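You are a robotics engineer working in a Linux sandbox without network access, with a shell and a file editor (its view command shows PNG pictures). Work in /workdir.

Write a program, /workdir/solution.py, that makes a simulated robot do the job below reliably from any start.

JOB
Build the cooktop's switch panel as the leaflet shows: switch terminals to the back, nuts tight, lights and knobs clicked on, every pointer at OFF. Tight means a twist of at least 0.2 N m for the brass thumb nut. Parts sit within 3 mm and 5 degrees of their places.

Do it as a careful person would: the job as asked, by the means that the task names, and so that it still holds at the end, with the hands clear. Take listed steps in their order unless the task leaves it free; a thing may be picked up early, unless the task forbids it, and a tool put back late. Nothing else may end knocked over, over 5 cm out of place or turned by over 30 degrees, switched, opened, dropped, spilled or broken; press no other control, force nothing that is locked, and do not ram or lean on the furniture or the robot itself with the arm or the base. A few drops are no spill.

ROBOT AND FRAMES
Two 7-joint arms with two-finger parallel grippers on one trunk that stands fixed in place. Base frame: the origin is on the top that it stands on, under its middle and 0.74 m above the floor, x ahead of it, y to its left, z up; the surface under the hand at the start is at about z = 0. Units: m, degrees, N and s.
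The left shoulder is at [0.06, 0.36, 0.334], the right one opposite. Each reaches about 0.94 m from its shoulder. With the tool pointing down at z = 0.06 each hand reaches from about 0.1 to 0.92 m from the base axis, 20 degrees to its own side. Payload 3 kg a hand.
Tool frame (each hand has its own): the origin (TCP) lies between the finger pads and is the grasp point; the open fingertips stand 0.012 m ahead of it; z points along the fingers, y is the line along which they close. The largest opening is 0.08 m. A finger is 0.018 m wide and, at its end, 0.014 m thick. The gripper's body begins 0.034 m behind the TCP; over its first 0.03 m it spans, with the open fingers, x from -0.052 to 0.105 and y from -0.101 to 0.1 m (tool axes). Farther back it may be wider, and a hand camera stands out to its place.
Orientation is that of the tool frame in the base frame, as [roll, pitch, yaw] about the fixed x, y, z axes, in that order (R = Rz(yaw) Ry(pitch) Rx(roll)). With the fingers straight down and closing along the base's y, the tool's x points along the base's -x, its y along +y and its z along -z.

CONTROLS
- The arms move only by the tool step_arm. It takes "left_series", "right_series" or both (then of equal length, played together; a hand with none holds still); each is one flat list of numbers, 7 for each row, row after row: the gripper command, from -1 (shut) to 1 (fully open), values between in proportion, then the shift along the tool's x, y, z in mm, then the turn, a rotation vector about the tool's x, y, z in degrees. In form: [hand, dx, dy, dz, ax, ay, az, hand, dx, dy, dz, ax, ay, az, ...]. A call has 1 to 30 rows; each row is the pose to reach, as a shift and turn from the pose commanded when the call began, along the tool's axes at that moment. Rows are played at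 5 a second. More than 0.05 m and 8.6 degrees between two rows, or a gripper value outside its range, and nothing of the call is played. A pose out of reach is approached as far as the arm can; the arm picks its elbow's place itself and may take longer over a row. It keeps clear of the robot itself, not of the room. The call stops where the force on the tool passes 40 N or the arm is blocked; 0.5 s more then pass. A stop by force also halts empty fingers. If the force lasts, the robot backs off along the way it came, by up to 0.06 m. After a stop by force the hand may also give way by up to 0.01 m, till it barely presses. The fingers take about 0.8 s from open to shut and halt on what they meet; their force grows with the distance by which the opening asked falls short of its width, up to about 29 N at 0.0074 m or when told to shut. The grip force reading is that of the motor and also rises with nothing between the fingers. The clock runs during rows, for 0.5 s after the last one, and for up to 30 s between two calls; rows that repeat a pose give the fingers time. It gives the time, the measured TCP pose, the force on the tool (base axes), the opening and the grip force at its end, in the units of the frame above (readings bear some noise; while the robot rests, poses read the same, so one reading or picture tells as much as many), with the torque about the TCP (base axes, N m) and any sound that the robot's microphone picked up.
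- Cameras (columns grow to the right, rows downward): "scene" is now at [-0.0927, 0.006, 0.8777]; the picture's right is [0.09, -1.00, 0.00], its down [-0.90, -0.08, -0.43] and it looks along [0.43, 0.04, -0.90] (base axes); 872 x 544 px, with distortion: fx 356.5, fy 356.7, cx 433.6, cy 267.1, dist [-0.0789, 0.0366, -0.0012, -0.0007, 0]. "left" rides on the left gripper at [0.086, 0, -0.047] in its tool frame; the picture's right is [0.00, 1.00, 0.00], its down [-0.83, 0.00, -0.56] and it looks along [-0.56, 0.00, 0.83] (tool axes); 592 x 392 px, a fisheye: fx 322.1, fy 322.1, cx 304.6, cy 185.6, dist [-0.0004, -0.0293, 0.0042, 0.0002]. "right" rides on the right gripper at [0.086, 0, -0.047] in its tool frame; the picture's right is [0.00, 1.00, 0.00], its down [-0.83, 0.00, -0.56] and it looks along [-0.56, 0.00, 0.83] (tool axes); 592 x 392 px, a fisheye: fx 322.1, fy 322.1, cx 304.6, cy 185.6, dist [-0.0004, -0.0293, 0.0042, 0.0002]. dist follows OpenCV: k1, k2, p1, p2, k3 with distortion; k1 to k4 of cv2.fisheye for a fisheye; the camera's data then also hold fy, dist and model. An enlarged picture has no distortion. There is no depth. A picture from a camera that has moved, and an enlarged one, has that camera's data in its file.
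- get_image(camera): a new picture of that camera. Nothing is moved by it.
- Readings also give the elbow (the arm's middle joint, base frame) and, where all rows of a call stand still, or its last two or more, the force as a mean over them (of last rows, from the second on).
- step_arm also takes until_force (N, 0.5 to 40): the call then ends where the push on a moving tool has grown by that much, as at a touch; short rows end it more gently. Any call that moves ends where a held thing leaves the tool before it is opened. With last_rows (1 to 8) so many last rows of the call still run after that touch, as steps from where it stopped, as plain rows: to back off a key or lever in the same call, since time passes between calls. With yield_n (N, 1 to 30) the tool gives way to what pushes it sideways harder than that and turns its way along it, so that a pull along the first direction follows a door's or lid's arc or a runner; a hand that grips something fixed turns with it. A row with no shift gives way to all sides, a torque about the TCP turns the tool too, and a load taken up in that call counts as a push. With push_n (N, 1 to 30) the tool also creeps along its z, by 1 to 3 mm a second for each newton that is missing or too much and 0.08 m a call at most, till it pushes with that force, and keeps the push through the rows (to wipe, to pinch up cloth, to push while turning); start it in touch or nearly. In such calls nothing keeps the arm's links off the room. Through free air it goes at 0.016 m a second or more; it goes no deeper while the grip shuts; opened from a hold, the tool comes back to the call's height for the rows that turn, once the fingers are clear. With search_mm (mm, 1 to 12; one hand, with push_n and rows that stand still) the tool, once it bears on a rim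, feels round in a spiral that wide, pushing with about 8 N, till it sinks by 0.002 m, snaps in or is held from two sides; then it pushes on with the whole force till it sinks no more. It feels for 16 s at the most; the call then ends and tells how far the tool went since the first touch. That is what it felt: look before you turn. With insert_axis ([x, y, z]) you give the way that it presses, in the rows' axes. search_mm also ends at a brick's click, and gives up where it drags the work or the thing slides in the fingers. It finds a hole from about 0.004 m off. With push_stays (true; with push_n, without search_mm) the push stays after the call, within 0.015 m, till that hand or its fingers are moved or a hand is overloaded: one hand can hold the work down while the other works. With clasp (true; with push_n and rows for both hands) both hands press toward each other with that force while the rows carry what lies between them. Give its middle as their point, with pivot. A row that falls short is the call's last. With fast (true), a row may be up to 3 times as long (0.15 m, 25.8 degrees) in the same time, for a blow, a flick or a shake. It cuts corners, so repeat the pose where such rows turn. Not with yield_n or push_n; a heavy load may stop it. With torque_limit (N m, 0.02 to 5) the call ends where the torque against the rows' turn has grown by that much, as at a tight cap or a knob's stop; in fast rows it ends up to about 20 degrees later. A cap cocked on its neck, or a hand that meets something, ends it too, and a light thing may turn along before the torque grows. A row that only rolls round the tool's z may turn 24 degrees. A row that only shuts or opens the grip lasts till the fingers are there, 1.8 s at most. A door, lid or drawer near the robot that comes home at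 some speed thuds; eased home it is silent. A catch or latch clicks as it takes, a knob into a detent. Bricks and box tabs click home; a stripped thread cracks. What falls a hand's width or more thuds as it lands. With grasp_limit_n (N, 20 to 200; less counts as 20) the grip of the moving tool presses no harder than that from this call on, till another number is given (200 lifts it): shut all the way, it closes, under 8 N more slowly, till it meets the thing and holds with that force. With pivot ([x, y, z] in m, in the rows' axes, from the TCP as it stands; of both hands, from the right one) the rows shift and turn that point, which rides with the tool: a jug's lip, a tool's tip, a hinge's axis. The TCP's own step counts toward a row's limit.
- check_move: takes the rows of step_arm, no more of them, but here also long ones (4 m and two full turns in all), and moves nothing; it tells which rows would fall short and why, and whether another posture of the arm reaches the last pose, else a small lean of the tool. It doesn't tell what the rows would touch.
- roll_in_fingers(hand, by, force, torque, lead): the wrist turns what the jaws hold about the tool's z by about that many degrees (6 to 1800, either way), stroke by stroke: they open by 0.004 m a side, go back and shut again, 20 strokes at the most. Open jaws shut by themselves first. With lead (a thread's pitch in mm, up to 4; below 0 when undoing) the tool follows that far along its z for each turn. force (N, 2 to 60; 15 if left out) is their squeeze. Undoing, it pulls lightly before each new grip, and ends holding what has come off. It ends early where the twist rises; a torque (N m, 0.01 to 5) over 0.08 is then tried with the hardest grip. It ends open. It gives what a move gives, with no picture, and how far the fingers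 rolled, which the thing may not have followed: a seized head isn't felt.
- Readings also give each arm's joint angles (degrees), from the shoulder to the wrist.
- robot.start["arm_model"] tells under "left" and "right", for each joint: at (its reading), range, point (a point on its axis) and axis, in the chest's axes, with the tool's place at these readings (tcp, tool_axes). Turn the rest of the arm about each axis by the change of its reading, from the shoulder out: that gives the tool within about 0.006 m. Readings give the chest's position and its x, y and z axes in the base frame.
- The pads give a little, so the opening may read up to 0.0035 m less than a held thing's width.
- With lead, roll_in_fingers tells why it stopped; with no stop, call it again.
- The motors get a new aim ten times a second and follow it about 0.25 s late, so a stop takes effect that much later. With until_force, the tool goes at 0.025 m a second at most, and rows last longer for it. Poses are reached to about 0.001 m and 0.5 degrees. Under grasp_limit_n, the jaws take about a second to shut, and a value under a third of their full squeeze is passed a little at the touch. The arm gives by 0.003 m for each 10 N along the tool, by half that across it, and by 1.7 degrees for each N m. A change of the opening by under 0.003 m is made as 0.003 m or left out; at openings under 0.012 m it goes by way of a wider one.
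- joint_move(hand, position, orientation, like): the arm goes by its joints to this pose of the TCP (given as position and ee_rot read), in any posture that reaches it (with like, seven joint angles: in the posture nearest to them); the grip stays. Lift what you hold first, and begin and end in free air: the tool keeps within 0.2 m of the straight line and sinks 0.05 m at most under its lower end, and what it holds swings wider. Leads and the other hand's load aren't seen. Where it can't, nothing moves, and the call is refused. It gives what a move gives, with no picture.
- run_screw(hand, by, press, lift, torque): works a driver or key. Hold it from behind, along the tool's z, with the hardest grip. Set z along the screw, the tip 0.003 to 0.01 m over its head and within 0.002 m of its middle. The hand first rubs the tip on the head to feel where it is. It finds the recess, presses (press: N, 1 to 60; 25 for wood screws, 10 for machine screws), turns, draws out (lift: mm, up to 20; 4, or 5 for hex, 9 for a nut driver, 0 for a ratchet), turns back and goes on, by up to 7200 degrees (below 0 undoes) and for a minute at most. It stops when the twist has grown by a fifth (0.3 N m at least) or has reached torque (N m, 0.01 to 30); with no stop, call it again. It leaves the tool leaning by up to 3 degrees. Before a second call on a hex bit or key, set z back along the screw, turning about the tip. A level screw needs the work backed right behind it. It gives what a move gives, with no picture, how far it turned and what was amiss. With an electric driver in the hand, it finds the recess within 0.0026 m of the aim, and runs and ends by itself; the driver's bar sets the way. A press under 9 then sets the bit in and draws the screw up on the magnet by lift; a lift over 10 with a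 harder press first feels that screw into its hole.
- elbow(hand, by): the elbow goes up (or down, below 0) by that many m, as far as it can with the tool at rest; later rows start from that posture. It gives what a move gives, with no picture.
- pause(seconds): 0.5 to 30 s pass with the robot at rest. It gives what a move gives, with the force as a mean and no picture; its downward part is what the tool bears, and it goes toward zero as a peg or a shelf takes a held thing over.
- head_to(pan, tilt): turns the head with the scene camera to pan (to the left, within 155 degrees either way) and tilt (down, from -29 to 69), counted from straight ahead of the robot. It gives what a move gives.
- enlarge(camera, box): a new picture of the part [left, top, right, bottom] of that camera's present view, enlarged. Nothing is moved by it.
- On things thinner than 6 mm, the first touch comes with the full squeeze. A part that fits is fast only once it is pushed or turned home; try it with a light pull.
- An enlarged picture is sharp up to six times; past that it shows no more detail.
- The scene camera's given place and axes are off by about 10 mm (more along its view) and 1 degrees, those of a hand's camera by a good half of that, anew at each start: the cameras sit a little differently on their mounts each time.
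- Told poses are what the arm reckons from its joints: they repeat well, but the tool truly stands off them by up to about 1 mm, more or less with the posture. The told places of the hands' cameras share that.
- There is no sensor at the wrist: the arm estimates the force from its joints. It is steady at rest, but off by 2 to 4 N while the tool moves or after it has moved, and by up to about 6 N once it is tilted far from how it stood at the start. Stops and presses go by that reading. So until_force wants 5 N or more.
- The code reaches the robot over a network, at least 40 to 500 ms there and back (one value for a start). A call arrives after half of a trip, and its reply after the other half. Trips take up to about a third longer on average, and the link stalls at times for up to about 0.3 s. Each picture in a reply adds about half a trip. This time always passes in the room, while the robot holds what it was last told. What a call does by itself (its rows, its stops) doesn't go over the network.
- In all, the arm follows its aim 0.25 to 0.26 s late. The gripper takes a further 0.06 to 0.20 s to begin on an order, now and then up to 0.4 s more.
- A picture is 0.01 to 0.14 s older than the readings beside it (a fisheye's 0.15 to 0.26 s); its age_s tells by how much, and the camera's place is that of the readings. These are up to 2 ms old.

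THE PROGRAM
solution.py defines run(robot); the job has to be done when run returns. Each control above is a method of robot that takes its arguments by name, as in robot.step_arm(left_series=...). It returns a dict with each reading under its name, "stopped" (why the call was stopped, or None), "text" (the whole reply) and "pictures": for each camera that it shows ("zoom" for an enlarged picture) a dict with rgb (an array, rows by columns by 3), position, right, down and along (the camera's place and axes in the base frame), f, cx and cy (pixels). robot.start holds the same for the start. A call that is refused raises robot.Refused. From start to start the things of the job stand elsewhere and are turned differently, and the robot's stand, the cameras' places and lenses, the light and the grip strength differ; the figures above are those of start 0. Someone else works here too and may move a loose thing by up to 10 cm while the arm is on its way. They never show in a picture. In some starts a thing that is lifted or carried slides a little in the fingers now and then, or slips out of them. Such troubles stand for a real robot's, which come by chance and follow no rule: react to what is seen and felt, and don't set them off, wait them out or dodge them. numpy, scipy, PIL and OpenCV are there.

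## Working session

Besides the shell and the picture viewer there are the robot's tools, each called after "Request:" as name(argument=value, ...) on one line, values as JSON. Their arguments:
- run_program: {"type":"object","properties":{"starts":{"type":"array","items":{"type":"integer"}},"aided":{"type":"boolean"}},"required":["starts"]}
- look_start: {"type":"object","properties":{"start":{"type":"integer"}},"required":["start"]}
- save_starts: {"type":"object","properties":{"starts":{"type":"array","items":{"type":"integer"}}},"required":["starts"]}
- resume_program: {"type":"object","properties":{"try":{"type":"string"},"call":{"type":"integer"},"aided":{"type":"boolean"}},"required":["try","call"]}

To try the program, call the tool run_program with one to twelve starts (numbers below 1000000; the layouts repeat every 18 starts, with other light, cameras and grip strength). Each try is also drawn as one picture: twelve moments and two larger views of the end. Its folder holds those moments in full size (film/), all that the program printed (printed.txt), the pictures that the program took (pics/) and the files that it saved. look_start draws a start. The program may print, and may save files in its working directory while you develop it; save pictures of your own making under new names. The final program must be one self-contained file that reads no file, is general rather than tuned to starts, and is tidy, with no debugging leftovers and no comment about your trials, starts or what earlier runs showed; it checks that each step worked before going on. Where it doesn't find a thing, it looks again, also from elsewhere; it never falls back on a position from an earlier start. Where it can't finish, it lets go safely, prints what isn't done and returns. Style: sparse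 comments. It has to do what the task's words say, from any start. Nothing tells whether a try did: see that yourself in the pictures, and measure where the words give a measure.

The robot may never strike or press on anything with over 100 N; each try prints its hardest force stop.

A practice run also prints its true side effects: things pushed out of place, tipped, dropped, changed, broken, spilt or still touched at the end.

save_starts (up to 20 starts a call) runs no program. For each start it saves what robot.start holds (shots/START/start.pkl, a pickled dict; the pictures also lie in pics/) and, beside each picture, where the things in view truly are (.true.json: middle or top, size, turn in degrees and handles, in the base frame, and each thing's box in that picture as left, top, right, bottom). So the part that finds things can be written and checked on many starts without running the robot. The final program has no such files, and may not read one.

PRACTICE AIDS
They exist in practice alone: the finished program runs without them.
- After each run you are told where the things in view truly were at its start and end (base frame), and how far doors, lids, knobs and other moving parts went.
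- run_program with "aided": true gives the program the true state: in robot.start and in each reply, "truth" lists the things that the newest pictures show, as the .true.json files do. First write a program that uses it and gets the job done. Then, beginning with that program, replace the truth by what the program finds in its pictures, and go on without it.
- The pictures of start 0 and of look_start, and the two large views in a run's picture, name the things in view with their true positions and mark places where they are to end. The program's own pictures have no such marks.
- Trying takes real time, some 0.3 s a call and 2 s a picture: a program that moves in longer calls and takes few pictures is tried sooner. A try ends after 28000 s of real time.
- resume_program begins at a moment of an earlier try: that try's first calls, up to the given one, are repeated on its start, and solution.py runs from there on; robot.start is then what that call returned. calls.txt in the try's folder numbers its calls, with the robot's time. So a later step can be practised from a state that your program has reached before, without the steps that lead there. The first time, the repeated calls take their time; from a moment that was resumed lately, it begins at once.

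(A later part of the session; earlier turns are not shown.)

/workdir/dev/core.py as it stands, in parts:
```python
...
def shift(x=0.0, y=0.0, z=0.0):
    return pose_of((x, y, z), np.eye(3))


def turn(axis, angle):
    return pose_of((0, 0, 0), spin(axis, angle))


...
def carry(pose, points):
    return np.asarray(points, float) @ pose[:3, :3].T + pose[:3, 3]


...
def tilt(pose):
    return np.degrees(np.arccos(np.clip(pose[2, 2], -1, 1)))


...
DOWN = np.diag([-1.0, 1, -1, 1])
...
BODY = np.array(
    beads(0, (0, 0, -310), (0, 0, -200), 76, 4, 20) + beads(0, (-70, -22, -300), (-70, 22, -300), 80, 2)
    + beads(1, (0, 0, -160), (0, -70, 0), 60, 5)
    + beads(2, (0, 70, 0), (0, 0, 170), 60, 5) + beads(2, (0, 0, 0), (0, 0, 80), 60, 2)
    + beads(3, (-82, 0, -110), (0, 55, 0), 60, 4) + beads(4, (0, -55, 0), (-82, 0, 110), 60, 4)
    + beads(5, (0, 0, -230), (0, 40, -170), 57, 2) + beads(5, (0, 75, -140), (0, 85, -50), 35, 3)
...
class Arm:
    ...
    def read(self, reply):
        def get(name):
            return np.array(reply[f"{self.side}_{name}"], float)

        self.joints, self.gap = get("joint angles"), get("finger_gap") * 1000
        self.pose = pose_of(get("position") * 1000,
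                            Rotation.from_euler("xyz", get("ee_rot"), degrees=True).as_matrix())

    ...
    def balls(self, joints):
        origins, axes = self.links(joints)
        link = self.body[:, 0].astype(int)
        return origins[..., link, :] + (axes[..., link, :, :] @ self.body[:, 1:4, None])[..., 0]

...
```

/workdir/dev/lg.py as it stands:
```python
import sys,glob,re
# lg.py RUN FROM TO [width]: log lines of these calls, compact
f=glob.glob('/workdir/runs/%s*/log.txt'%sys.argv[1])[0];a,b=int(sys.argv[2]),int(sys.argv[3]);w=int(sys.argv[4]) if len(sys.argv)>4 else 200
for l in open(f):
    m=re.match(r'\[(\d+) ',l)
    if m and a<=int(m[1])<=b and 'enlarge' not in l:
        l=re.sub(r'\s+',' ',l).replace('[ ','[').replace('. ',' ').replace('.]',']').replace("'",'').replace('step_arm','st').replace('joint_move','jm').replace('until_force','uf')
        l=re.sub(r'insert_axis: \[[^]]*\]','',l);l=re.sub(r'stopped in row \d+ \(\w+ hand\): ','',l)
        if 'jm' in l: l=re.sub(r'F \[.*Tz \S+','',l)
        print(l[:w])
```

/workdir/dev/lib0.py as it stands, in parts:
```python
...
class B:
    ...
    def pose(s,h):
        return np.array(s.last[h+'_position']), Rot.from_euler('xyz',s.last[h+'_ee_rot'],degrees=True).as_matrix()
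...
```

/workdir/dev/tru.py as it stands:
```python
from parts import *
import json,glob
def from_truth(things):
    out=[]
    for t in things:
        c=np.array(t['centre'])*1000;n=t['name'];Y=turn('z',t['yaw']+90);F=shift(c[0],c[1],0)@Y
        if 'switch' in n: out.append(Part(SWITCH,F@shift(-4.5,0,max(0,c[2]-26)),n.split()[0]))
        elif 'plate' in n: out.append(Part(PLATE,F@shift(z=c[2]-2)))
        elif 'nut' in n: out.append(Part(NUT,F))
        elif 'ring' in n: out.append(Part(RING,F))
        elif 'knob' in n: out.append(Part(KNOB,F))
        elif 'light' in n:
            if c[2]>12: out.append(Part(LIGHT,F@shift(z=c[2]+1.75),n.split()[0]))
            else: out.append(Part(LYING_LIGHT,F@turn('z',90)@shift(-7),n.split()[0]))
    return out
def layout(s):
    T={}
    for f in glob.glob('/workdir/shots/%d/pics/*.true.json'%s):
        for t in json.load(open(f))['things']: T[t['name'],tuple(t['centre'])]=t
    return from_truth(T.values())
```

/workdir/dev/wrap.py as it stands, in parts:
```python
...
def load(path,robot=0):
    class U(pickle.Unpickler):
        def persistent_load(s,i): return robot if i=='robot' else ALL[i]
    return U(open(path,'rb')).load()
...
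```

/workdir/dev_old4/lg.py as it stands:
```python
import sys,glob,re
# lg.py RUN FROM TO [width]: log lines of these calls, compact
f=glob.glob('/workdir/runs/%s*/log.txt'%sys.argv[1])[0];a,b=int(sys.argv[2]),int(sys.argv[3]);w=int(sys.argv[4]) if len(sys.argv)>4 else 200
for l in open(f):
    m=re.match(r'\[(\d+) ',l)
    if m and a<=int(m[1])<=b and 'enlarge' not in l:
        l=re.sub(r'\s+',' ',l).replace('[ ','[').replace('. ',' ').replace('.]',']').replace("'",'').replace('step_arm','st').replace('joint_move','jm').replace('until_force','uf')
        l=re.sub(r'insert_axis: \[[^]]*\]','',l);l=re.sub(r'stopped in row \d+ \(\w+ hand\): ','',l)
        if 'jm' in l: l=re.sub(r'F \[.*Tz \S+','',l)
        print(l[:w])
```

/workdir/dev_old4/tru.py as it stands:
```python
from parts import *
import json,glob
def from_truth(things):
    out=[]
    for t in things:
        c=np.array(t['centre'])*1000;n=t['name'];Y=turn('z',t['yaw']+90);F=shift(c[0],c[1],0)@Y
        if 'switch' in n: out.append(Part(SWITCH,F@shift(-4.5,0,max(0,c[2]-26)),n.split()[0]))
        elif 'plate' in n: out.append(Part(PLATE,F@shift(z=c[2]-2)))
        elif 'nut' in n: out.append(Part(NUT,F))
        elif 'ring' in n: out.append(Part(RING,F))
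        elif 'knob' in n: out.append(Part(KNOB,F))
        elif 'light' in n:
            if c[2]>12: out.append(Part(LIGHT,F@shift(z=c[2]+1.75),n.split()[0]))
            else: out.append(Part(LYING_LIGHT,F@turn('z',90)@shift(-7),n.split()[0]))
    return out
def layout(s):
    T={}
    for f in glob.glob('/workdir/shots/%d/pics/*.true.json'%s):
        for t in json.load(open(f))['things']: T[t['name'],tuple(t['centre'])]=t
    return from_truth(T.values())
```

```bash
cd /workdir; cat > /tmp/a.py <<'E'
import sys,collections;sys.path.insert(0,'/workdir/dev')
from wrap import *
D=pickle.load(open('/workdir/runs/040_start8/guard.pkl','rb'))
print(collections.Counter(d['why'] for d in D))
print(collections.Counter(int(d['d']) for d in D))
S=np.array([60,-360,0])
import core
H=BODY[BODY[:,0]==7]
rows=[]
for d in D:
    if d['row']<3 or 'meet' not in d['why']: continue
    r=d['r']+d['d']
    T=shift(*S)@turn('z',d['th'])@shift(r,0,d['z'])@turn('z',d['yaw'])@DOWN@turn('y',d['lean'])
    at=carry(T,H[:,1:4]);cl=norm(at[:,:2]-S[:2],axis=1)-H[:,5]-96
    i=cl.argmin()
    rows.append((d['yaw']%360,d['lean'],d['z'],d['op'],r,cl[i],i,at[i,2],d['why'][-9:],d['first']-d['th'],d['th']))
for r in sorted(rows)[::4]: print('yaw %4.0f lean %4.0f z %3d op %d r %4.0f slack %4.0f ball %2d h %4.0f %s %4.0f %4.0f'%r)
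E
python /tmp/a.py
```

```text
Counter({"the arm would meet the robot's body": 312, 'the arm would meet the other arm': 28, 'the arm is stretched': 15, 'joint 7 at its end (1 is at the shoulder)': 4, 'joint 2, 7 at its end (1 is at the shoulder)': 1})
Counter({8: 61, 5: 60, 7: 58, 6: 54, 4: 49, 3: 24, 9: 16, 41: 4, 11: 4, 20: 3, 19: 2, 49: 2, 26: 2, 35: 1, 15: 1, 45: 1, 23: 1, 25: 1, 16: 1, 13: 1, 12: 1, 18: 1, 34: 1, 33: 1, 51: 1, 64: 1, 68: 1, 32: 1, 28: 1, 89: 1, 50: 1, 10: 1, 38: 1, 22: 1})
yaw    0 lean   -1 z  14 op 50 r  214 slack    1 ball 15 h   71 ot's body  -18   68
yaw    3 lean  -11 z  14 op 80 r  225 slack    4 ball 15 h   54 ot's body   -8   26
yaw    8 lean   38 z  14 op 80 r  151 slack   -5 ball 15 h  116 ot's body    0   50
yaw   10 lean   42 z 100 op 80 r  119 slack  -30 ball 15 h  204 ot's body   10   40
yaw   10 lean    7 z  26 op 80 r  204 slack    2 ball 15 h   95 ot's body   10   40
yaw   13 lean    0 z  14 op 50 r  210 slack    2 ball 15 h   73 ot's body    4   14
yaw   14 lean  -21 z  14 op 50 r  230 slack    9 ball 15 h   36 ot's body   -8   26
yaw   15 lean  -11 z  14 op 80 r  219 slack    4 ball 15 h   54 other arm   17    1
yaw   26 lean   -8 z 100 op 80 r  218 slack   16 ball 15 h  146 other arm   -2   20
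yaw   32 lean   45 z  14 op 50 r  200 slack   60 ball 15 h  119 ot's body  -15   65
yaw   47 lean  -24 z  45 op 50 r  220 slack   13 ball  6 h  107 ot's body  -20   38
yaw   49 lean  -29 z  14 op 50 r  224 slack   12 ball  6 h   74 other arm   -8   26
yaw   54 lean   34 z  26 op 80 r  156 slack    3 ball  6 h   82 ot's body    6   12
yaw   66 lean   34 z  45 op 80 r  176 slack    4 ball  6 h  101 ot's body    4   46
yaw   71 lean   38 z  45 op 50 r  183 slack    5 ball  6 h   99 ot's body   -6   24
yaw   80 lean   -3 z  26 op 80 r  204 slack   -5 ball  6 h   94 ot's body   13    5
yaw   85 lean    6 z  14 op 80 r  204 slack   -4 ball  6 h   82 ot's body   12    6
yaw   89 lean  -16 z 100 op 50 r  206 slack   -3 ball  6 h  165 ot's body    2   48
yaw   93 lean    7 z 100 op 80 r  204 slack   -6 ball  6 h  168 ot's body   10    8
yaw   95 lean   23 z  26 op 50 r  206 slack   -5 ball  6 h   89 ot's body    3   15
yaw   97 lean   -1 z  26 op 50 r  206 slack   -3 ball  6 h   94 ot's body   -4   54
yaw   99 lean    2 z  14 op 80 r  206 slack   -3 ball  6 h   82 ot's body  -25   75
yaw  100 lean  -32 z 100 op 50 r  195 slack    1 ball  6 h  158 ot's body   -3   21
yaw  107 lean   31 z  45 op 80 r  210 slack   -6 ball  6 h  103 ot's body  -23   73
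yaw  114 lean  -13 z  45 op 80 r  192 slack    1 ball  6 h  111 ot's body   -2   52
yaw  119 lean   34 z 100 op 50 r  216 slack   -4 ball  6 h  156 ot's body    7   11
yaw  120 lean   -2 z  14 op 80 r  191 slack   -3 ball  6 h   82 ot's body  -10   28
yaw  127 lean   13 z  45 op 50 r  203 slack    2 ball  6 h  111 ot's body    7   11
yaw  130 lean  -13 z  45 op 50 r  167 slack   -9 ball 13 h  110 ot's body  -12   62
yaw  132 lean   15 z  14 op 80 r  209 slack    9 ball  6 h   80 ot's body  -20   70
yaw  139 lean   28 z  26 op 50 r  225 slack   19 ball  6 h   86 ot's body  -17   35
yaw  144 lean   -2 z 100 op 50 r  154 slack  -16 ball 13 h  158 ot's body    9   41
yaw  153 lean  -25 z  14 op 50 r  137 slack    7 ball 12 h   83 ot's body  -17   35
yaw  166 lean  -10 z  45 op 50 r  150 slack   13 ball 11 h  108 ot's body  -20   70
yaw  170 lean   -6 z 100 op 80 r  153 slack   14 ball 11 h  161 ot's body  -13   31
yaw  173 lean  -33 z  14 op 50 r  125 slack    9 ball 18 h   14 ot's body   -9   27
yaw  175 lean    8 z  45 op 50 r  168 slack   17 ball  1 h  166 ot's body   -3   53
yaw  175 lean  -21 z  26 op 50 r  138 slack   19 ball 10 h   94 ot's body   -4   54
yaw  177 lean   13 z  26 op 50 r  179 slack   17 ball  1 h  145 ot's body    7   43
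yaw  180 lean    3 z 100 op 80 r  160 slack   14 ball 10 h  154 ot's body   -6   24
yaw  182 lean   34 z  26 op 80 r  242 slack   40 ball  1 h  127 ot's body   12   38
yaw  184 lean   27 z 100 op 80 r  227 slack   38 ball  1 h  209 other arm  -11   61
yaw  187 lean  -23 z  45 op 50 r  135 slack   17 ball  9 h  113 ot's body    5   13
yaw  191 lean  -22 z  14 op 80 r  138 slack   17 ball  9 h   82 ot's body  -13   31
yaw  192 lean   35 z  26 op 50 r  250 slack   40 ball  0 h  126 ot's body    9    9
yaw  194 lean   29 z  45 op 80 r  221 slack   22 ball  0 h  152 other arm   12   38
yaw  205 lean  -33 z  14 op 50 r  128 slack    1 ball 16 h   14 ot's body  -15   65
yaw  218 lean   49 z 100 op 50 r  225 slack  -18 ball  0 h  181 ot's body  -21   71
yaw  223 lean  -17 z  45 op 50 r  150 slack  -13 ball  7 h  111 ot's body  -14   32
yaw  230 lean   12 z  14 op 80 r  192 slack   -6 ball  2 h   80 ot's body  -14   64
yaw  233 lean    1 z 100 op 80 r  184 slack   -7 ball  7 h  156 ot's body    2   48
yaw  236 lean  -13 z  14 op 50 r  175 slack   -6 ball  7 h   79 ot's body    1   49
yaw  240 lean   33 z  45 op 50 r  225 slack    6 ball  2 h  102 ot's body   -6   56
yaw  245 lean   44 z  45 op 50 r  228 slack    5 ball  2 h   94 ot's body    9   41
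yaw  250 lean   -3 z  14 op 80 r  200 slack   -1 ball  2 h   82 ot's body    1   17
yaw  255 lean   -3 z  14 op 50 r  204 slack   -1 ball  2 h   82 ot's body  -14   32
yaw  258 lean   -7 z  14 op 50 r  203 slack   -2 ball  2 h   81 ot's body  -12   30
yaw  263 lean   54 z  14 op 80 r  207 slack   -1 ball  2 h   54 ot's body  -16   66
yaw  266 lean   17 z  26 op 80 r  208 slack   -2 ball  2 h   91 ot's body   12   38
yaw  274 lean   25 z 100 op 80 r  203 slack   -0 ball  2 h  162 ot's body    9   41
yaw  279 lean   19 z  26 op 80 r  202 slack    0 ball  2 h   90 ot's body    7   43
yaw  284 lean  -30 z 100 op 80 r  212 slack   -3 ball  2 h  159 ot's body   12   38
yaw  291 lean  -25 z  14 op 50 r  219 slack    3 ball  2 h   75 ot's body    1   49
yaw  295 lean   32 z  14 op 50 r  175 slack    2 ball  2 h   72 ot's body   14   36
yaw  300 lean  -15 z 100 op 80 r  201 slack   -6 ball  2 h  166 ot's body   -6   24
yaw  303 lean   -4 z 100 op 80 r  191 slack   -5 ball  2 h  168 ot's body   10   40
yaw  308 lean   52 z  14 op 80 r  137 slack   -8 ball 16 h   14 ot's body  -16   34
yaw  312 lean   31 z  45 op 80 r  150 slack    2 ball 15 h  142 ot's body  -19   37
yaw  315 lean   13 z  45 op 80 r  159 slack   -4 ball  2 h  111 ot's body  -11   61
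yaw  319 lean  -23 z  14 op 80 r  199 slack   -9 ball  0 h  127 ot's body    1   49
yaw  331 lean    2 z  26 op 50 r  196 slack    5 ball 15 h   87 ot's body  -10   28
yaw  336 lean   24 z 100 op 80 r  133 slack  -39 ball 15 h  190 other arm    3   47
yaw  348 lean   24 z  45 op 50 r  176 slack   -3 ball 15 h  135 ot's body    8   10
yaw  351 lean   57 z  45 op 80 r  116 slack   -6 ball 15 h  153 ot's body    2   16
yaw  354 lean  -25 z  45 op 80 r  233 slack    6 ball 15 h   59 ot's body   15   35
yaw  355 lean  -16 z  26 op 80 r  229 slack    6 ball 15 h   58 ot's body  -12   30
yaw  357 lean  -15 z  14 op 50 r  229 slack    5 ball 15 h   46 ot's body    4   46
yaw  359 lean  -23 z  14 op 50 r  232 slack    5 ball 15 h   33 ot's body  -14   32
```

```bash
cd /workdir; cat > /tmp/a.py <<'E'
import sys,collections;sys.path.insert(0,'/workdir/dev')
from wrap import *
D=pickle.load(open('/workdir/runs/040_start8/guard.pkl','rb'))
S=np.array([60,-360,0]);st=pickle.load(open('/workdir/shots/0/start.pkl','rb'));R=Arm('right',st)
T=[];E=[]
for d in D:
    if d['row']<3 or 'meet' not in d['why'] or d['d']>12: continue
    tool=lambda r:shift(*S)@turn('z',d['th'])@shift(r,0,d['z'])@turn('z',d['yaw'])@DOWN@turn('y',d['lean'])
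    t=tool(d['r']+d['d'])
    # skip those where the wrist leans toward the base
    if norm(carry(t,(0,0,-260))[:2]-S[:2])<215: continue
    T.append(t);E.append(d)
T=np.array(T);print(len(T))
op=np.array([d['op'] for d in E]);L1=np.array([R.balls(d['RJ'])[BODY[:,0]==1] for d in E])
names='z0 z1 rb r1 by bz br b2y b2z b2r kx ky kz kr cx cz cr fy fz fr gx gy gz gr'.split()
p0=np.array([24,134,96,68, 72,-68,42, 80,-50,20, -35,15,-70,30, 91,-58,25, 7,0,19, 0,-60,-122,38.])
def model(p,which=False):
    q=dict(zip(names,p));n=len(T)
    H=[(0,y,q['bz'],q['br']) for y in np.linspace(-q['by'],q['by'],5)]+[(0,y,q['b2z'],q['b2r']) for y in (-q['b2y'],q['b2y'])]+[(q['kx'],y,q['kz'],q['kr']) for y in(-q['ky'],q['ky'])]+[(q['cx'],0,q['cz'],q['cr']),(50,0,-85,25),(q['gx'],q['gy'],q['gz'],q['gr']),(0,0,-122,38),(0,1,q['fz'],q['fr']),(0,-1,q['fz'],q['fr'])]
    H=np.tile(np.array(H),(n,1,1));H[:,-2:,1]*=(op/2+q['fy'])[:,None]
    at=np.einsum('nij,nkj->nki',T[:,:3,:3],H[:,:,:3])+T[:,None,:3,3]
    c=np.zeros_like(at)+S;c[...,2]=np.clip(at[...,2],q['z0'],q['z1'])
    a=norm(at-c,axis=2)-q['rb']-H[...,3]
    b=(norm(at[:,:,None]-L1[:,None],axis=3)-q['r1']).min(2)-H[...,3]
    m=np.minimum(a,b)
    return (m.min(1),m.argmin(1),(b<a)[np.arange(n),m.argmin(1)],at[np.arange(n),m.argmin(1),2]) if which else m.min(1)
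print('before',np.percentile(model(p0),[2,10,50,90,98]))
r=least_squares(lambda p:np.r_[model(p),(p-p0)*np.where(np.arange(len(p))==2,5,.08)],p0,loss='soft_l1',f_scale=2)
print(dict(zip(names,r.x.round(0).tolist())));m,k,l1,h=model(r.x,True);print('after',np.percentile(m,[2,10,50,90,98]))
for i in range(15):
    if (k==i).any(): print(i,(k==i).sum(),l1[k==i].sum(),np.percentile(m[k==i],[0,50,100]).round(1))
for i in np.argsort(-abs(m))[:14]: d=E[i];print('yaw %4.0f lean %4.0f z %3d op %d r %4.0f slack %4.0f ball %2d h %4.0f'%(d['yaw']%360,d['lean'],d['z'],d['op'],d['r']+d['d'],m[i],k[i],h[i]),l1[i],d['why'][-9:],'%.0f %.0f'%(d['th'],d['first']))
E
python /tmp/a.py
```

```text
132
before [-24.12  -6.48   0.75   5.18  20.92]
{'z0': 72.0, 'z1': 112.0, 'rb': 96.0, 'r1': 62.0, 'by': 83.0, 'bz': -44.0, 'br': 30.0, 'b2y': 80.0, 'b2z': -50.0, 'b2r': 20.0, 'kx': -29.0, 'ky': 11.0, 'kz': -58.0, 'kr': 34.0, 'cx': 83.0, 'cz': -75.0, 'cr': 36.0, 'fy': 9.0, 'fz': 3.0, 'fr': 23.0, 'gx': 0.0, 'gy': -60.0, 'gz': -122.0, 'gr': 38.0}
after [-4.57 -2.42 -0.07  2.95 25.56]
0 31 0 [-3.3 -0.1 13.8]
4 32 0 [-3.7 -0.8 69.1]
7 8 0 [-0.9 -0.1  1. ]
8 9 0 [-1.9  0.4  1. ]
9 35 1 [-6.8  0.  63.7]
13 7 0 [-1.5 -0.1  2.8]
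14 10 0 [-4.8  0.1  3.4]
yaw   52 lean   45 z  14 op 50 r  224 slack   69 ball  4 h   46 False ot's body 71 50
yaw   32 lean   45 z  14 op 50 r  200 slack   64 ball  9 h  126 False ot's body 65 50
yaw   44 lean   20 z 100 op 80 r  199 slack   45 ball  4 h  142 False ot's body 53 50
yaw  245 lean   44 z  45 op 50 r  228 slack   14 ball  0 h   77 False ot's body 41 50
yaw  118 lean   51 z  14 op 80 r  224 slack   12 ball  4 h   42 False ot's body 33 18
yaw  246 lean   40 z  45 op 80 r  225 slack   12 ball  0 h   79 False ot's body 33 18
yaw  353 lean   48 z  45 op 80 r  133 slack    8 ball  9 h  157 False ot's body 41 50
yaw  355 lean   16 z 100 op 50 r  154 slack   -7 ball  9 h  194 False other arm 25 18
yaw  326 lean   33 z  45 op 50 r  154 slack    6 ball  9 h  153 False ot's body 34 18
yaw  353 lean   20 z 100 op 50 r  145 slack   -5 ball  9 h  198 False other arm 36 18
yaw  182 lean  -33 z 100 op 50 r  112 slack   -5 ball 14 h   98 False ot's body 38 50
yaw  251 lean  -14 z 100 op 80 r  196 slack    5 ball  0 h  143 False ot's body 32 18
yaw  345 lean   19 z 100 op 80 r  146 slack   -4 ball  9 h  198 False other arm 45 50
yaw  304 lean   13 z 100 op 80 r  177 slack    4 ball  0 h  143 False ot's body 59 50
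```

```bash
cd /workdir; sed -i 's/<215: continue/<140 or (d["th"]>50 and d["lean"]>18): continue/' /tmp/a.py; python /tmp/a.py
```

```text
240
before [-17.38  -5.28  -0.5    5.97  13.74]
{'z0': 34.0, 'z1': 127.0, 'rb': 96.0, 'r1': 66.0, 'by': 72.0, 'bz': -65.0, 'br': 41.0, 'b2y': 80.0, 'b2z': -50.0, 'b2r': 20.0, 'kx': -39.0, 'ky': 12.0, 'kz': -53.0, 'kr': 24.0, 'cx': 81.0, 'cz': -75.0, 'cr': 37.0, 'fy': -9.0, 'fz': -1.0, 'fr': 22.0, 'gx': -2.0, 'gy': -78.0, 'gz': -132.0, 'gr': 25.0}
after [-10.3   -3.72   0.     4.8   14.63]
0 66 0 [-9.3  0.2  6.9]
4 72 0 [-7.  -0.3 21.5]
7 13 0 [-2.1 -0.1  3.4]
8 16 0 [-1.9  0.2  2.8]
9 57 0 [-17.9   0.   15.8]
11 5 0 [-6.8 -0.1  5.9]
13 5 0 [-1.8  0.9  5.4]
14 6 0 [-6.3 -1.9  2. ]
yaw  139 lean   28 z  26 op 50 r  225 slack   22 ball  4 h   83 False ot's body 35 18
yaw   14 lean    5 z 100 op 80 r  171 slack  -18 ball  9 h  182 False other arm 29 18
yaw   48 lean  -31 z  26 op 50 r  228 slack   17 ball  4 h   82 False ot's body 40 50
yaw  350 lean  -16 z 100 op 80 r  243 slack   16 ball  9 h  149 False ot's body 63 50
yaw  132 lean   35 z  45 op 50 r  230 slack   16 ball  4 h   98 False ot's body 4 18
yaw   47 lean  -24 z  45 op 50 r  220 slack   15 ball  4 h  104 False ot's body 38 18
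yaw  355 lean   16 z 100 op 50 r  154 slack  -15 ball  9 h  194 False other arm 25 18
yaw   24 lean  -15 z 100 op 80 r  229 slack   14 ball  9 h  151 False other arm 10 18
yaw   26 lean   -8 z 100 op 80 r  218 slack   14 ball  9 h  164 False other arm 20 18
yaw  353 lean   20 z 100 op 50 r  145 slack  -14 ball  9 h  198 False other arm 36 18
yaw   49 lean  -29 z  14 op 50 r  224 slack   14 ball  4 h   71 False other arm 26 18
yaw  345 lean   19 z 100 op 80 r  146 slack  -13 ball  9 h  197 False other arm 45 50
yaw  130 lean   25 z  14 op 80 r  221 slack   13 ball  4 h   73 False ot's body 16 18
yaw  141 lean   12 z  26 op 80 r  197 slack   12 ball  4 h   90 False ot's body 62 50
```

```bash
cd /workdir; cat > /tmp/b.py <<'E'
exec(open('/tmp/a.py').read().split("names=")[0])
# symmetric hand spheres (x,y,z,r); fingers (x,dy,z,r); base spheres (z,r); link1 radius
H0=np.array([(0,72,-65,41),(0,36,-65,41),(0,85,-45,22),(0,75,-90,25),(-39,12,-53,24),(-30,0,-95,25),(81,0,-70,34),(50,0,-85,25),(0,0,-122,40),(0,40,-125,30)],float)
F0=np.array([(0,7,0,19),(0,14,-22,19)],float);B0=np.array([(30,96),(70,96),(110,96),(150,80)],float)
p0=np.r_[H0.ravel(),F0.ravel(),B0.ravel(),66]
def un(p): return p[:40].reshape(-1,4),p[40:48].reshape(-1,4),p[48:56].reshape(-1,2),p[56]
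def model(p,which=False):
    H,F,B,r1=un(p);n=len(T)
    H=np.tile(np.vstack([H,F]),(n,1,1));H[:,-2:,1]+=op[:,None]/2;H=np.concatenate([H,H*[1,-1,1,1]],1)
    at=np.einsum('nij,nkj->nki',T[:,:3,:3],H[:,:,:3])+T[:,None,:3,3]
    C=S+np.c_[0*B,B[:,0]]
    a=(norm(at[:,:,None]-C,axis=3)-B[:,1]).min(2)-H[...,3]
    b=(norm(at[:,:,None]-L1[:,None],axis=3)-r1).min(2)-H[...,3]
    m=np.minimum(a,b)
    return (m.min(1),m.argmin(1)%12,(b<a)[np.arange(n),m.argmin(1)],at[np.arange(n),m.argmin(1),2]) if which else m.min(1)
best=None;g=np.random.default_rng(0)
for it in range(8):
    s=p0 if best is None else best.x+g.normal(0,4,len(p0))
    r=least_squares(lambda p:np.r_[model(p),(p-p0)*.06],s,loss='soft_l1',f_scale=2,max_nfev=40)
    if best is None or r.cost<best.cost: best=r
print(*[np.round(x).tolist() for x in un(best.x)],sep='\n');m,k,l1,h=model(best.x,True);print('after',np.percentile(m,[2,10,50,90,98]))
for i in range(12):
    if (k==i).any(): print(i,(k==i).sum(),l1[k==i].sum(),np.percentile(m[k==i],[0,50,100]).round(1))
for i in np.argsort(-abs(m))[:8]: d=E[i];print('yaw %4.0f lean %4.0f z %3d op %d r %4.0f slack %4.0f ball %2d h %4.0f'%(d['yaw']%360,d['lean'],d['z'],d['op'],d['r']+d['d'],m[i],k[i],h[i]),l1[i],d['why'][-9:],'%.0f %.0f'%(d['th'],d['first']))
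E
python /tmp/b.py
```

```text
240
[[-4.0, 77.0, -83.0, 34.0], [0.0, 36.0, -62.0, 42.0], [1.0, 79.0, -49.0, 33.0], [-2.0, 76.0, -121.0, 31.0], [-54.0, 16.0, -44.0, 7.0], [-32.0, 5.0, -97.0, 28.0], [95.0, 9.0, -75.0, 22.0], [48.0, 1.0, -88.0, 24.0], [-1.0, 2.0, -121.0, 41.0], [-2.0, 40.0, -122.0, 35.0]]
[[1.0, 11.0, 15.0, 17.0], [2.0, 13.0, -17.0, 27.0]]
[[41.0, 81.0], [74.0, 96.0], [119.0, 98.0], [145.0, 79.0]]
63.0
after [-6.12 -2.69  0.02  2.68  8.38]
0 29 0 [-2.7  0.1  2.7]
2 87 0 [-4.9  0.   8.3]
3 27 0 [-11.1   0.3   8.5]
4 30 0 [-2.8  0.1  2.3]
5 1 0 [0. 0. 0.]
6 55 0 [-13.9  -0.3  14.3]
10 7 0 [-1.1 -0.   3.2]
11 4 0 [-2.1  0.3  0.9]
yaw  350 lean  -16 z 100 op 80 r  243 slack   14 ball  6 h  145 False ot's body 63 50
yaw   14 lean    5 z 100 op 80 r  171 slack  -14 ball  6 h  183 False other arm 29 18
yaw   26 lean   -8 z 100 op 80 r  218 slack   13 ball  6 h  162 False other arm 20 18
yaw  353 lean   48 z  45 op 80 r  133 slack   13 ball  6 h  166 False ot's body 41 50
yaw   24 lean  -15 z 100 op 80 r  229 slack   12 ball  6 h  147 False other arm 10 18
yaw  319 lean  -23 z  14 op 80 r  199 slack  -11 ball  3 h  127 False ot's body 49 50
yaw  230 lean   12 z  14 op 80 r  192 slack  -10 ball  3 h  132 False ot's body 64 50
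yaw  315 lean   13 z  45 op 80 r  159 slack   -9 ball  6 h  139 False ot's body 61 50
```

```bash
cd /workdir; cat > /tmp/c.py <<'E'
exec(open('/tmp/a.py').read().split("names=")[0])
rows=[]
for d,t in zip(E,T):
    y=(d['yaw']+180)%360-180
    if abs(y)<16:
        c=carry(t,(91,0,-58));rows.append((d['lean'],y,d['z'],d['r']+d['d'],norm(c[:2]-S[:2]),c[2],d['why'][-9:]))
for r in sorted(rows): print('%4.0f yaw %3.0f z %3d r %3.0f camr %3.0f h %3.0f %s'%r,end=' || ')
E
python /tmp/c.py
```

```text
240
 -21 yaw  14 z  14 r 230 camr 130 h  36 ot's body ||  -17 yaw   9 z  26 r 229 camr 127 h  55 ot's body ||  -16 yaw -10 z 100 r 243 camr 142 h 130 ot's body ||  -16 yaw  -5 z  26 r 229 camr 127 h  58 ot's body ||  -15 yaw  -3 z  14 r 229 camr 126 h  46 ot's body ||  -15 yaw  -0 z  14 r 227 camr 124 h  46 ot's body ||  -15 yaw  -8 z  14 r 228 camr 127 h  47 ot's body ||  -12 yaw   1 z  14 r 225 camr 124 h  53 ot's body ||  -11 yaw   3 z  14 r 225 camr 125 h  54 ot's body ||  -11 yaw  15 z  14 r 219 camr 125 h  54 other arm ||   -3 yaw  12 z  14 r 216 camr 126 h  68 ot's body ||   -1 yaw   0 z  14 r 214 camr 122 h  71 ot's body ||   -0 yaw  -2 z 100 r 201 camr 110 h 157 ot's body ||   -0 yaw -10 z  45 r 212 camr 123 h 103 ot's body ||    0 yaw  13 z  14 r 210 camr 123 h  73 ot's body ||    1 yaw  10 z 100 r 197 camr 110 h 160 ot's body ||    2 yaw  14 z  45 r 208 camr 124 h 107 ot's body ||    3 yaw  10 z  45 r 209 camr 123 h 108 ot's body ||    5 yaw  14 z 100 r 171 camr  90 h 166 other arm ||    7 yaw  -4 z  26 r 205 camr 122 h  94 ot's body ||    7 yaw  10 z  26 r 204 camr 123 h  95 ot's body ||    7 yaw  15 z  14 r 201 camr 123 h  83 ot's body ||    8 yaw   3 z  14 r 201 camr 119 h  84 ot's body ||    8 yaw  -5 z  14 r 204 camr 123 h  84 ot's body ||   16 yaw  -5 z 100 r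 154 camr  82 h 180 other arm ||   19 yaw -15 z 100 r 146 camr  83 h 184 other arm ||   20 yaw  -2 z  14 r 184 camr 118 h  99 ot's body ||   20 yaw  -7 z 100 r 145 camr  80 h 185 other arm ||   22 yaw   8 z  45 r 179 camr 117 h 133 ot's body ||   24 yaw -12 z  45 r 176 camr 118 h 135 ot's body ||   29 yaw   4 z  14 r 168 camr 116 h 108 ot's body ||   29 yaw  -3 z  14 r 167 camr 116 h 109 ot's body ||   32 yaw  14 z  14 r 160 camr 116 h 112 ot's body ||   35 yaw   1 z  14 r 154 camr 113 h 114 ot's body ||   37 yaw  14 z  14 r 152 camr 116 h 115 ot's body ||   38 yaw   8 z  14 r 151 camr 116 h 116 ot's body ||   42 yaw  10 z 100 r 119 camr  91 h 204 ot's body ||   47 yaw  10 z  14 r 135 camr 116 h 120 ot's body ||   48 yaw  -7 z  45 r 133 camr 115 h 151 ot's body ||   50 yaw   9 z 100 r 119 camr 106 h 207 ot's body ||   55 yaw  -0 z  45 r 117 camr 113 h 153 ot's body ||   57 yaw  -9 z  45 r 116 camr 115 h 153 ot's body || 
```

```bash
cd /workdir; python dev/lg.py 039_start8 106 143 200; echo; python dev/lg.py 039_start8 144 187 170 | grep -v " jm "
```

```text
[106 271s] st l [164 -103.8 102.6] gap 39.6 F [-1.1 0.3 0.1] Tz -0.1 
[107 271s] st l [164.2 -104.2 117.4] gap 39.6 F [-0.3 -0.3 -1.3] Tz -0.2 
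[108 274s] jm l [584.9 126.2 445.4] gap 39.6  J[19 -5 4 111 4 62 -75] 
[109 276s] jm l [562 598.8 482.8] gap 39.6  J[-26 -9 0 110 1 67 -37] 
[110 279s] jm l [199.3 875.8 518.1] gap 39.6  J[-74 -12 -1 108 -0 72 0] 
[111 281s] jm r [191.2 -905.9 402.6] gap 79.9  J[15 -12 -90 108 0 72 -0] 
[112 281s] check_move left hand would fall short: row 13, 14, 15, 16, 17, 18, 19, 20, 21, 22, 23, 24, 25 (row 13: the arm would meet the robots body; short by 0.019 m and 2.0 degrees; another posture 
[113 281s] ## LINE [[198, 876, 518], [302, 645, 265], [384, 409, 53], [372, 156, 45], [333, -95, 91], [302, -298, 87]] 
[114 291s] st l [384.8 456.7 59.3] gap 39.6 F [-0.6 0.8 -0.9] Tz -0.19 
[115 297s] st l [345.1 -16.5 44.2] gap 39.6 F [-0.7 1.3 0.7] Tz 0.13 
[116 302s] st l [301.8 -298.5 87.5] gap 39.6 F [0.2 0.7 -0.4] Tz -0.06 
[117 302s] ## LOAD brown switch 0.56 [-0.5 -0.6 -2.8 -0 ] 0.60 [-0.5 -0.6 -3.2 -0 ] 0.68 [-0.5 -0.5 -1.5 3.5] true-est [-0.4 0.5 2.1] yaw 0.0 
[118 303s] st l [302.4 -298.4 49.5] gap 39.6 F [-0.7 -0.4 0.9] Tz 0.17 
[119 305s] st l {uf: 6} [302.9 -298.3 41.7] gap 39.6 F [-0.7 0.4 1.5] Tz 0.02 TOUCH 
[120 305s] ## LOAD brown switch 0.61 [-1.2 0.1 -0.2 -0 ] 0.62 [-1.2 0.1 -0.2 -0 ] 0.68 [-0 0.1 2.5 9.2] true-est [-1 0.3 -0.9] yaw 0.0 
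[121 323s] st l {push_n: 8, search_mm: 4, } [300.1 -298.7 39.8] gap 39.6 F [10.2 1.3 4.9] Tz -0.16 
[121 323s] TEXT ["left joints allow a turn about the tools z of: [120.0, -250.0]", the left tool went since the first touch: [-0.0027, -0.0002, -0.0017]] 
[122 333s] st l {push_n: 8, search_mm: 4, } [301.4 -297.7 39 ] gap 39.6 F [-0.7 -1.3 0.5] Tz 0.04 it sank and bears again, or is held from two sides 
[122 333s] TEXT ["left joints allow a turn about the tools z of: [130.0, -250.0]", the left tool went since the first touch: [0.0013, 0.0009, -0.0008], it sank and bears again, or is held from two sid
[122 333s] ## RECOVER the brown switch at -33 mm did not go in 
[123 335s] st l [302.2 -298.2 117.3] gap 39.6 F [-0.3 -0.2 -1 ] Tz -0.17 
[124 335s] ## LINE [[302, -298, 117], [304, -298, 115], [304, -298, 115]] 
[125 336s] st l [304.3 -298.7 115.3] gap 39.6 F [-0.5 0.3 0 ] Tz -0.1 
[126 336s] ## LOAD brown switch 0.69 [0.7 -0.1 0.2 0 ] 0.70 [0.7 -0.1 0.2 0 ] 0.65 [0.9 -0.1 1.7 6 ] true-est [0.8 -0.3 -0.7] yaw -0.2 
[127 339s] st l [304.1 -298 49.9] gap 39.6 F [-0.6 0.4 0.8] Tz 0.05 
[128 340s] st l {uf: 6} [304.3 -298.5 42.3] gap 39.6 F [-0.7 0.3 1.8] Tz 0.21 TOUCH 
[129 340s] ## LOAD brown switch 0.64 [0.3 -0.2 0.6 0 ] 0.64 [0.3 -0.2 0.7 0 ] 0.71 [1.4 -0.1 1.9 6.9] true-est [0.8 0.5 -0.7] yaw -0.2 
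[130 352s] st l {push_n: 8, search_mm: 4, } [300.5 -298.5 39.1] gap 39.6 F [0.6 0.2 0.6] Tz -0.02 it sank and bears again, or is held from two sides 
[130 352s] TEXT ["left joints allow a turn about the tools z of: [120.0, -250.0]", the left tool went since the first touch: [-0.0037, 0.0001, -0.0033], it sank and bears again, or is held from two si
[131 370s] st l {push_n: 8, search_mm: 4, } [301.7 -297.3 37.9] gap 39.6 F [4.7 -4.8 3.7] Tz 0.04 
[131 370s] TEXT ["left joints allow a turn about the tools z of: [120.0, -250.0]", the left tool went since the first touch: [0.0011, 0.0011, -0.0011]] 
[131 370s] ## RECOVER the brown switch at -33 mm did not go in 
[132 372s] st l [302.4 -297.3 110.3] gap 39.6 F [-0.5 0 -0.9] Tz -0.08 
[133 372s] ## LINE [[302, -297, 110], [304, -298, 108], [304, -298, 108]] 
[134 373s] st l [304.1 -298.7 108.5] gap 39.6 F [-0.2 0.4 -0.1] Tz 0.02 
[135 373s] ## LOAD brown switch 0.62 [0.4 -0.2 0.6 -0 ] 0.61 [0.4 -0.2 0.6 -0 ] 0.57 [0.3 -0.2 1.1 3.1] true-est [1 -0.3 -0.9] yaw 0.1 
[136 375s] st l [303.9 -298.1 48.9] gap 39.6 F [-1.1 0.2 -0.2] Tz 0.2 
[137 377s] st l {uf: 6} [304.1 -298.7 42.8] gap 39.6 F [-1.4 1.4 0.8] Tz 0.09 TOUCH 
[138 377s] ## LOAD brown switch 0.69 [0.8 -0.1 0.4 -0 ] 0.69 [0.8 -0.1 0.4 -0 ] 0.67 [0.9 -0.1 1.2 4.3] true-est [1 -0.3 -0.2] yaw 0.1 
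[139 386s] st l {push_n: 8, search_mm: 4, } [302.2 -298.5 37.4] gap 39.6 F [-0.4 1.8 1 ] Tz -0.1 it sank and bears again, or is held from two sides 
[139 386s] TEXT ["left joints allow a turn about the tools z of: [120.0, -250.0]", the left tool went since the first touch: [-0.002, 0.0002, -0.0051], it sank and bears again, or is held from two sid
[140 387s] st l [302.2 -298.5 37.3] gap 48.5 F [-0.2 1.1 0.4] Tz -0.11 
[141 389s] st l [304.6 -298.4 114.9] gap 48.5 F [-1.3 -0.2 -0.1] Tz -0.07 
[142 390s] st l [304.5 -298.5 114.7] gap 79.9 F [-1.3 0 0.2] Tz -0.07 
[143 390s] ## SEATED brown switch 0.74 [-0.48 -0.19 0 0 0 -0.37] true-est [-0.1 0.5 0.4] yaw 0.0 

[144 392s] pause {seconds: 0.5} 
[144 392s] ## CHECKPOINT 3 call 144 08:32:39 
[144 392s] ## PICK white switch right [170.31 -12.14] cost 158 
[150 404s] get_image {camera: right} 
[167 433s] ## CAL right [2.32 1.57 -17.97 0.41 -0.25 -0.36] [303.8 -264.38 0 0 0 0.09] 
[171 438s] ## NOTE | white switch [172 -12 0] -93 sc0.78 true-est [-0.8 0.9 0.5] yaw -0.2 
[173 440s] st r [170.5 -14.1 102.9] gap 55.9 F [0.4 -0.2 1.8] Tz -0.21 
[174 441s] st r [172.2 -14.7 54.4] gap 55.9 F [-0.5 -2 1.7] Tz -0.27 
[175 443s] st r {uf: 10} [172 -14.1 25 ] gap 55.9 F [-0.3 -0.4 1.9] Tz -0.18 
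[176 444s] st r [171.9 -14.2 25 ] gap 39.6 F [-0.2 -0.7 2.6] Tz -0.17 
[177 444s] ## GRASPED white switch 0.75 [-0.4 1.5 0.2 0.3] true-est [0.2 0.9 0.5] yaw 0.5 
[178 446s] st r [171.9 -14.5 36.8] gap 39.6 F [-0.3 -1.3 -0.7] Tz -0.23 
[178 446s] ## RECOVER the right arm does not get to the seat of the white switch at -99 mm 
[179 447s] st r [171.7 -14.7 103.3] gap 39.6 F [-1.3 -0.5 1.3] Tz -0.41 
[180 448s] st r [172.1 -14.9 119 ] gap 39.6 F [-0.9 -1.5 -1.1] Tz -0.34 
[180 448s] ## RECOVER the right arm does not get to the seat of the white switch at -99 mm 
[180 448s] ## RECOVER the right arm does not get to the seat of the white switch at -99 mm 
[182 454s] ## LINE [[172, -14, 119], [181, 10, 93], [189, 35, 67], [196, 60, 61], [194, 85, 47], [184, 97, 55]] 
[183 460s] st r [184.1 97.1 55.5] gap 39.6 F [1.1 -1.1 -3.3] Tz -0.02 
[184 461s] st r [183.8 96.4 36.9] gap 39.6 F [1 -1.5 0.6] Tz -0.11 
[185 463s] st r {uf: 5} [183.6 96.8 24.9] gap 39.6 F [0.5 -2.2 1.5] Tz -0.03 TOUCH 
[186 464s] st r [183.6 96.8 24.8] gap 48.5 F [0.4 -1.8 0.6] Tz -0.01 
[187 466s] st r [184.2 96.6 119.4] gap 48.5 F [0.3 -2.3 -1.6] Tz -0.11 
[187 466s] ## PICK white switch right [182.74 95.46] cost 41 
```

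```bash
cd /workdir; cat > dev/tl.py <<'E'
import sys;sys.path.insert(0,'/workdir/dev')
from wrap import *
# tl.py RUN FROM TO: true pose of the load against the estimate
for f in sorted(glob.glob('/workdir/runs/%s*/load_*.pkl'%sys.argv[1])):
    n=int(f[-8:-4])
    if int(sys.argv[2])<=n<=int(sys.argv[3]):
        d=load(f);l=d['load'];k=l.part.kind;p=l.arm.pose@l.held;mid=carry(p,k.centre)
        T=[t for t in d['truth'] or [] if k.name in t['name']]
        t=min(T,key=lambda t:norm(np.array(t['centre'])*1000-mid)) if T else None
        print(n,l.part.name,'tcp',l.arm.pose[:3,3].round(1),'est',mid.round(1),'tilt %.0f'%tilt(p@k.body),t and ('true',(np.array(t['centre'])*1000-mid).round(1).tolist(),t['tilt'],t['yaw']))
E
python dev/tl.py 039_start8 100 140; python dev/tl.py 039_start8 385 396;python dev/tl.py 039_start8 640 655; python dev/tl.py 039_start0 260 350; python dev/lg.py 039_start0 325 362 150
```

```text
104 brown switch tcp [ 164.2 -103.8   23.1] est [ 168.7 -104.9   25.5] tilt 0 ('true', [0.3, -0.1, 0.5], 0, -104.0)
117 brown switch tcp [ 301.8 -298.5   87.5] est [ 306.4 -298.5   89.9] tilt 0 ('true', [-0.4, 0.5, 2.1], 9, -90.0)
120 brown switch tcp [ 302.9 -298.3   41.7] est [ 307.  -298.3   46.9] tilt 0 ('true', [-1.0, 0.3, -0.9], 10, -90.0)
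126 brown switch tcp [ 304.3 -298.7  115.3] est [ 307.2 -298.7  120.7] tilt 0 ('true', [0.8, -0.3, -0.7], 7, -90.0)
129 brown switch tcp [ 304.3 -298.5   42.3] est [ 307.2 -298.5   47.7] tilt 0 ('true', [0.8, 0.5, -0.7], 7, -90.0)
135 brown switch tcp [ 304.1 -298.7  108.5] est [ 307.  -298.7  113.9] tilt 0 ('true', [1.0, -0.3, -0.9], 5, -90.0)
138 brown switch tcp [ 304.1 -298.7   42.8] est [ 307.  -298.7   48.2] tilt 0 ('true', [1.0, -0.3, -0.2], 5, -90.0)
388 red light tcp [304.   59.7  15.9] est [304.   50.5   6.5] tilt 90 ('true', [-0.0, -1.5, 0.5], 91, 9.0)
392 red light tcp [ 327.9 -192.2   86.8] est [ 321.2 -198.8   77.6] tilt 0 ('true', [-0.2, -0.2, -0.6], 1, 55.0)
395 red light tcp [ 326.5 -191.5   64.8] est [ 319.8 -198.1   55.6] tilt 0 ('true', [0.2, 0.1, -0.6], 1, 55.0)
644 ring tcp [ 145.8 -679.9   14. ] est [ 145.6 -679.9    4.1] tilt 0 ('true', [0.4, -0.1, 0.9], 0, 93.0)
649 ring tcp [ 303.7 -231.    92.6] est [ 303.6 -231.1   82.7] tilt 0 ('true', [0.4, 0.1, 0.3], 0, 122.0)
652 ring tcp [ 303.3 -231.1   62. ] est [ 303.2 -231.2   52.1] tilt 0 ('true', [-0.2, 0.2, 0.9], 4, 123.0)
266 red light tcp [505.2 433.1  16.3] est [495.8 432.6   6.5] tilt 90 ('true', [-0.8, 0.4, 0.5], 92, -84.0)
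272 red light tcp [329.8 101.   86.6] est [320.  101.   77.2] tilt 0 ('true', [0.0, -0.0, -0.2], 2, 21.0)
275 red light tcp [329.1 101.4  65.1] est [320.4 101.4  55.8] tilt 0 ('true', [-0.4, -0.4, -0.8], 1, 22.0)
325 orange light tcp [505.3 434.5  16.8] est [496.2 434.5   6.5] tilt 90 ('true', [-0.2, 0.5, 0.5], 92, 80.0)
331 orange light tcp [327.2 -38.2  87.2] est [320.  -30.9  78.1] tilt 0 ('true', [0.0, -0.1, -1.1], 2, -54.0)
334 orange light tcp [327.4 -38.4  65.9] est [320.1 -31.1  56.8] tilt 0 ('true', [0.9, 0.1, -0.8], 2, -54.0)
338 orange light tcp [330.  -40.2 125.3] est [320.5 -30.6 116.1] tilt 0 ('true', [3.5, -2.4, -1.1], 2, -54.0)
341 orange light tcp [327.2 -38.1  65.2] est [319.8 -30.7  55.2] tilt 0 ('true', [0.2, -0.3, -0.2], 1, -54.0)
345 orange light tcp [332.1 -42.1 126.5] est [321.3 -31.2 118. ] tilt 0 ('true', [3.7, -3.8, -1.0], 1, -54.0)
348 orange light tcp [328.4 -39.1  66.1] est [320.8 -31.5  57. ] tilt 0 ('true', [0.2, -0.5, -0.0], 1, -54.0)
[325 819s] ## GRASPED orange light 0.59 [2.6 0.5 -1.7 1.8] true-est [-0.2 0.5 0.5] yaw -10.3 
[326 820s] st l [505.5 434.7 28.1] gap 11.7 F [-2.1 -1.3 -1.4] Tz -0.25 
[327 820s] check_move left hand would fall short: row 14, 15, 16, 17, 18, 19, 20, 21 (row 14: the arm would meet the robots body; short by 0.023 m and
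[328 820s] ## LINE [[505, 435, 28], [466, 331, 52], [427, 227, 36], [388, 123, 57], [349, 19, 80], [327, -38, 87]] 
[329 828s] st l [379.4 100.2 56.8] gap 11.7 F [-0.3 0.6 0.3] Tz 0.02 
[330 831s] st l [327.2 -38.2 87.2] gap 11.7 F [-1.9 -0.3 -0.4] Tz 0.1 
[331 831s] ## LOAD orange light 0.65 [-0.1 -0.6 0.7 -0 ] 0.62 [-0.1 -0.6 0.7 -0 ] 0.61 [-0.2 -0.6 0.8 0.3] true-est [0 -0.1 -1.1] yaw 81.2 
[332 833s] st l [327.6 -38.8 70.3] gap 11.7 F [-1.7 -0.7 0.3] Tz 0.18 
[333 834s] st l {uf: 6} [327.4 -38.4 65.9] gap 11.7 F [-1.8 -0.5 -0.1] Tz 0.19 TOUCH 
[334 834s] ## LOAD orange light 0.73 [-2.3 -0.7 2.3 -0 ] 0.73 [-2.3 -0.7 2.3 -0 ] 0.69 [-2.1 -0.7 2.2 -0.7] true-est [0.9 0.1 -0.8] yaw 81.1 
[334 834s] ## RECOVER the orange light at -66 mm slid on its way in 
[335 836s] st l [327.1 -37.9 128.3] gap 11.7 F [-1.6 -0.1 -0.2] Tz -0.1 
[336 836s] ## LINE [[327, -38, 128], [330, -41, 125], [330, -41, 125]] 
[337 838s] st l [330 -40.2 125.3] gap 11.7 F [-2 -0.2 0.5] Tz 0.06 
[338 838s] ## LOAD orange light 0.69 [2.8 -0.7 -1.6 -0 ] 0.69 [2.9 -0.7 -1.7 -0 ] 0.85 [0.6 -0.6 -0.4 -8.4] true-est [3.5 -2.4 -1.1] yaw 81.1 
[339 840s] st l [327.4 -38.6 70.4] gap 11.7 F [-1.5 -0.7 0.5] Tz 0.13 
[340 841s] st l {uf: 6} [327.2 -38.1 65.2] gap 11.7 F [-1.1 -1 0.5] Tz 0.08 TOUCH 
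[341 841s] ## LOAD orange light 0.80 [-4.5 -0.5 2.4 -0 ] 0.79 [-4.5 -0.5 2.4 -0 ] 0.93 [-3.2 -0.5 1 -9.4] true-est [0.2 -0.3 -0.2] yaw -13.8 
[341 841s] ## RECOVER the orange light at -66 mm slid on its way in 
[342 843s] st l [330.2 -40.8 128.7] gap 11.7 F [-0.9 0.3 -1 ] Tz -0.02 
[343 843s] ## LINE [[330, -41, 128], [331, -42, 127], [331, -42, 127]] 
[344 845s] st l [332.1 -42.1 126.5] gap 11.7 F [-1.2 0.1 0.2] Tz 0.09 
[345 845s] ## LOAD orange light 0.71 [3.6 -0.3 -2.8 0 ] 0.71 [3.6 -0.3 -2.8 0 ] 0.86 [1.6 -0.3 -1.3 -9.3] true-est [3.7 -3.8 -1 ] yaw -98.8 
[346 847s] st l [328.3 -38.9 69.6] gap 11.7 F [-2.2 -0.4 0.2] Tz 0.1 
[347 848s] st l {uf: 6} [328.4 -39.1 66.1] gap 11.7 F [-2.4 0.1 0.7] Tz 0.07 TOUCH 
[348 848s] ## LOAD orange light 0.67 [-0.4 -0.8 0.5 0 ] 0.69 [-0.4 -0.8 0.6 0 ] 0.66 [-0.5 -0.8 0.6 0.2] true-est [0.2 -0.5 -0 ] yaw 171.2 
[349 854s] st l {push_n: 8, search_mm: 4, } [325.9 -38.1 59.3] gap 11.7 F [-0.7 0 1.1] Tz 0.17 it sank and bears again, or is held from two sides 
[349 854s] TEXT ["left joints allow a turn about the tools z of: [80.0, -320.0]", the left tool went since the first touch: [-0.0024, 0.0009, -0.0068]
[350 855s] st l [325.9 -38.1 59.3] gap 20.8 F [-1.4 0.4 0.5] Tz 0.17 
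[351 857s] st l [331.5 -41.2 128.4] gap 20.8 F [-1.5 0.3 -1.3] Tz -0.07 
[352 859s] jm l [309.6 -137.3 158.9] gap 20.8  J[42 19 21 120 -3 48 -159] 
[353 861s] jm l [320.8 -30.9 102.6] gap 20.8  J[56 12 0 143 -0 24 -154] 
[355 862s] st l [320.9 -30.8 102.5] gap 0.0 F [-0.1 -1.7 0.1] Tz 0.07 
[356 863s] st l [320.1 -31.2 83.2] gap 0.0 F [-0.9 -0.1 0.6] Tz 0.16 
[357 865s] st l {uf: 5} [320.3 -31.4 68.5] gap 0.0 F [-0.9 -0.6 0 ] Tz 0.18 TOUCH 
[358 868s] st l {push_n: 30} [320.1 -31.4 67.1] gap 0.0 F [-6.6 8.8 28.8] Tz 0.18 heard: snap 
[359 869s] st l [320 -30.7 91.7] gap 0.0 F [-0.7 -1 -1 ] Tz -0.15 
[360 870s] st l [320.2 -30.3 102.4] gap 0.0 F [-0.5 -0.7 -0.2] Tz -0.13 
[361 872s] st l [320.3 -30.5 102.9] gap 79.6 F [-0.8 -0.5 -0.2] Tz -0.04 
[362 872s] ## SEATED orange light 0.56 [0.16 0.11 0 0 0 -0 ] true-est [-0.2 1 0 ] yaw 36.2 
```

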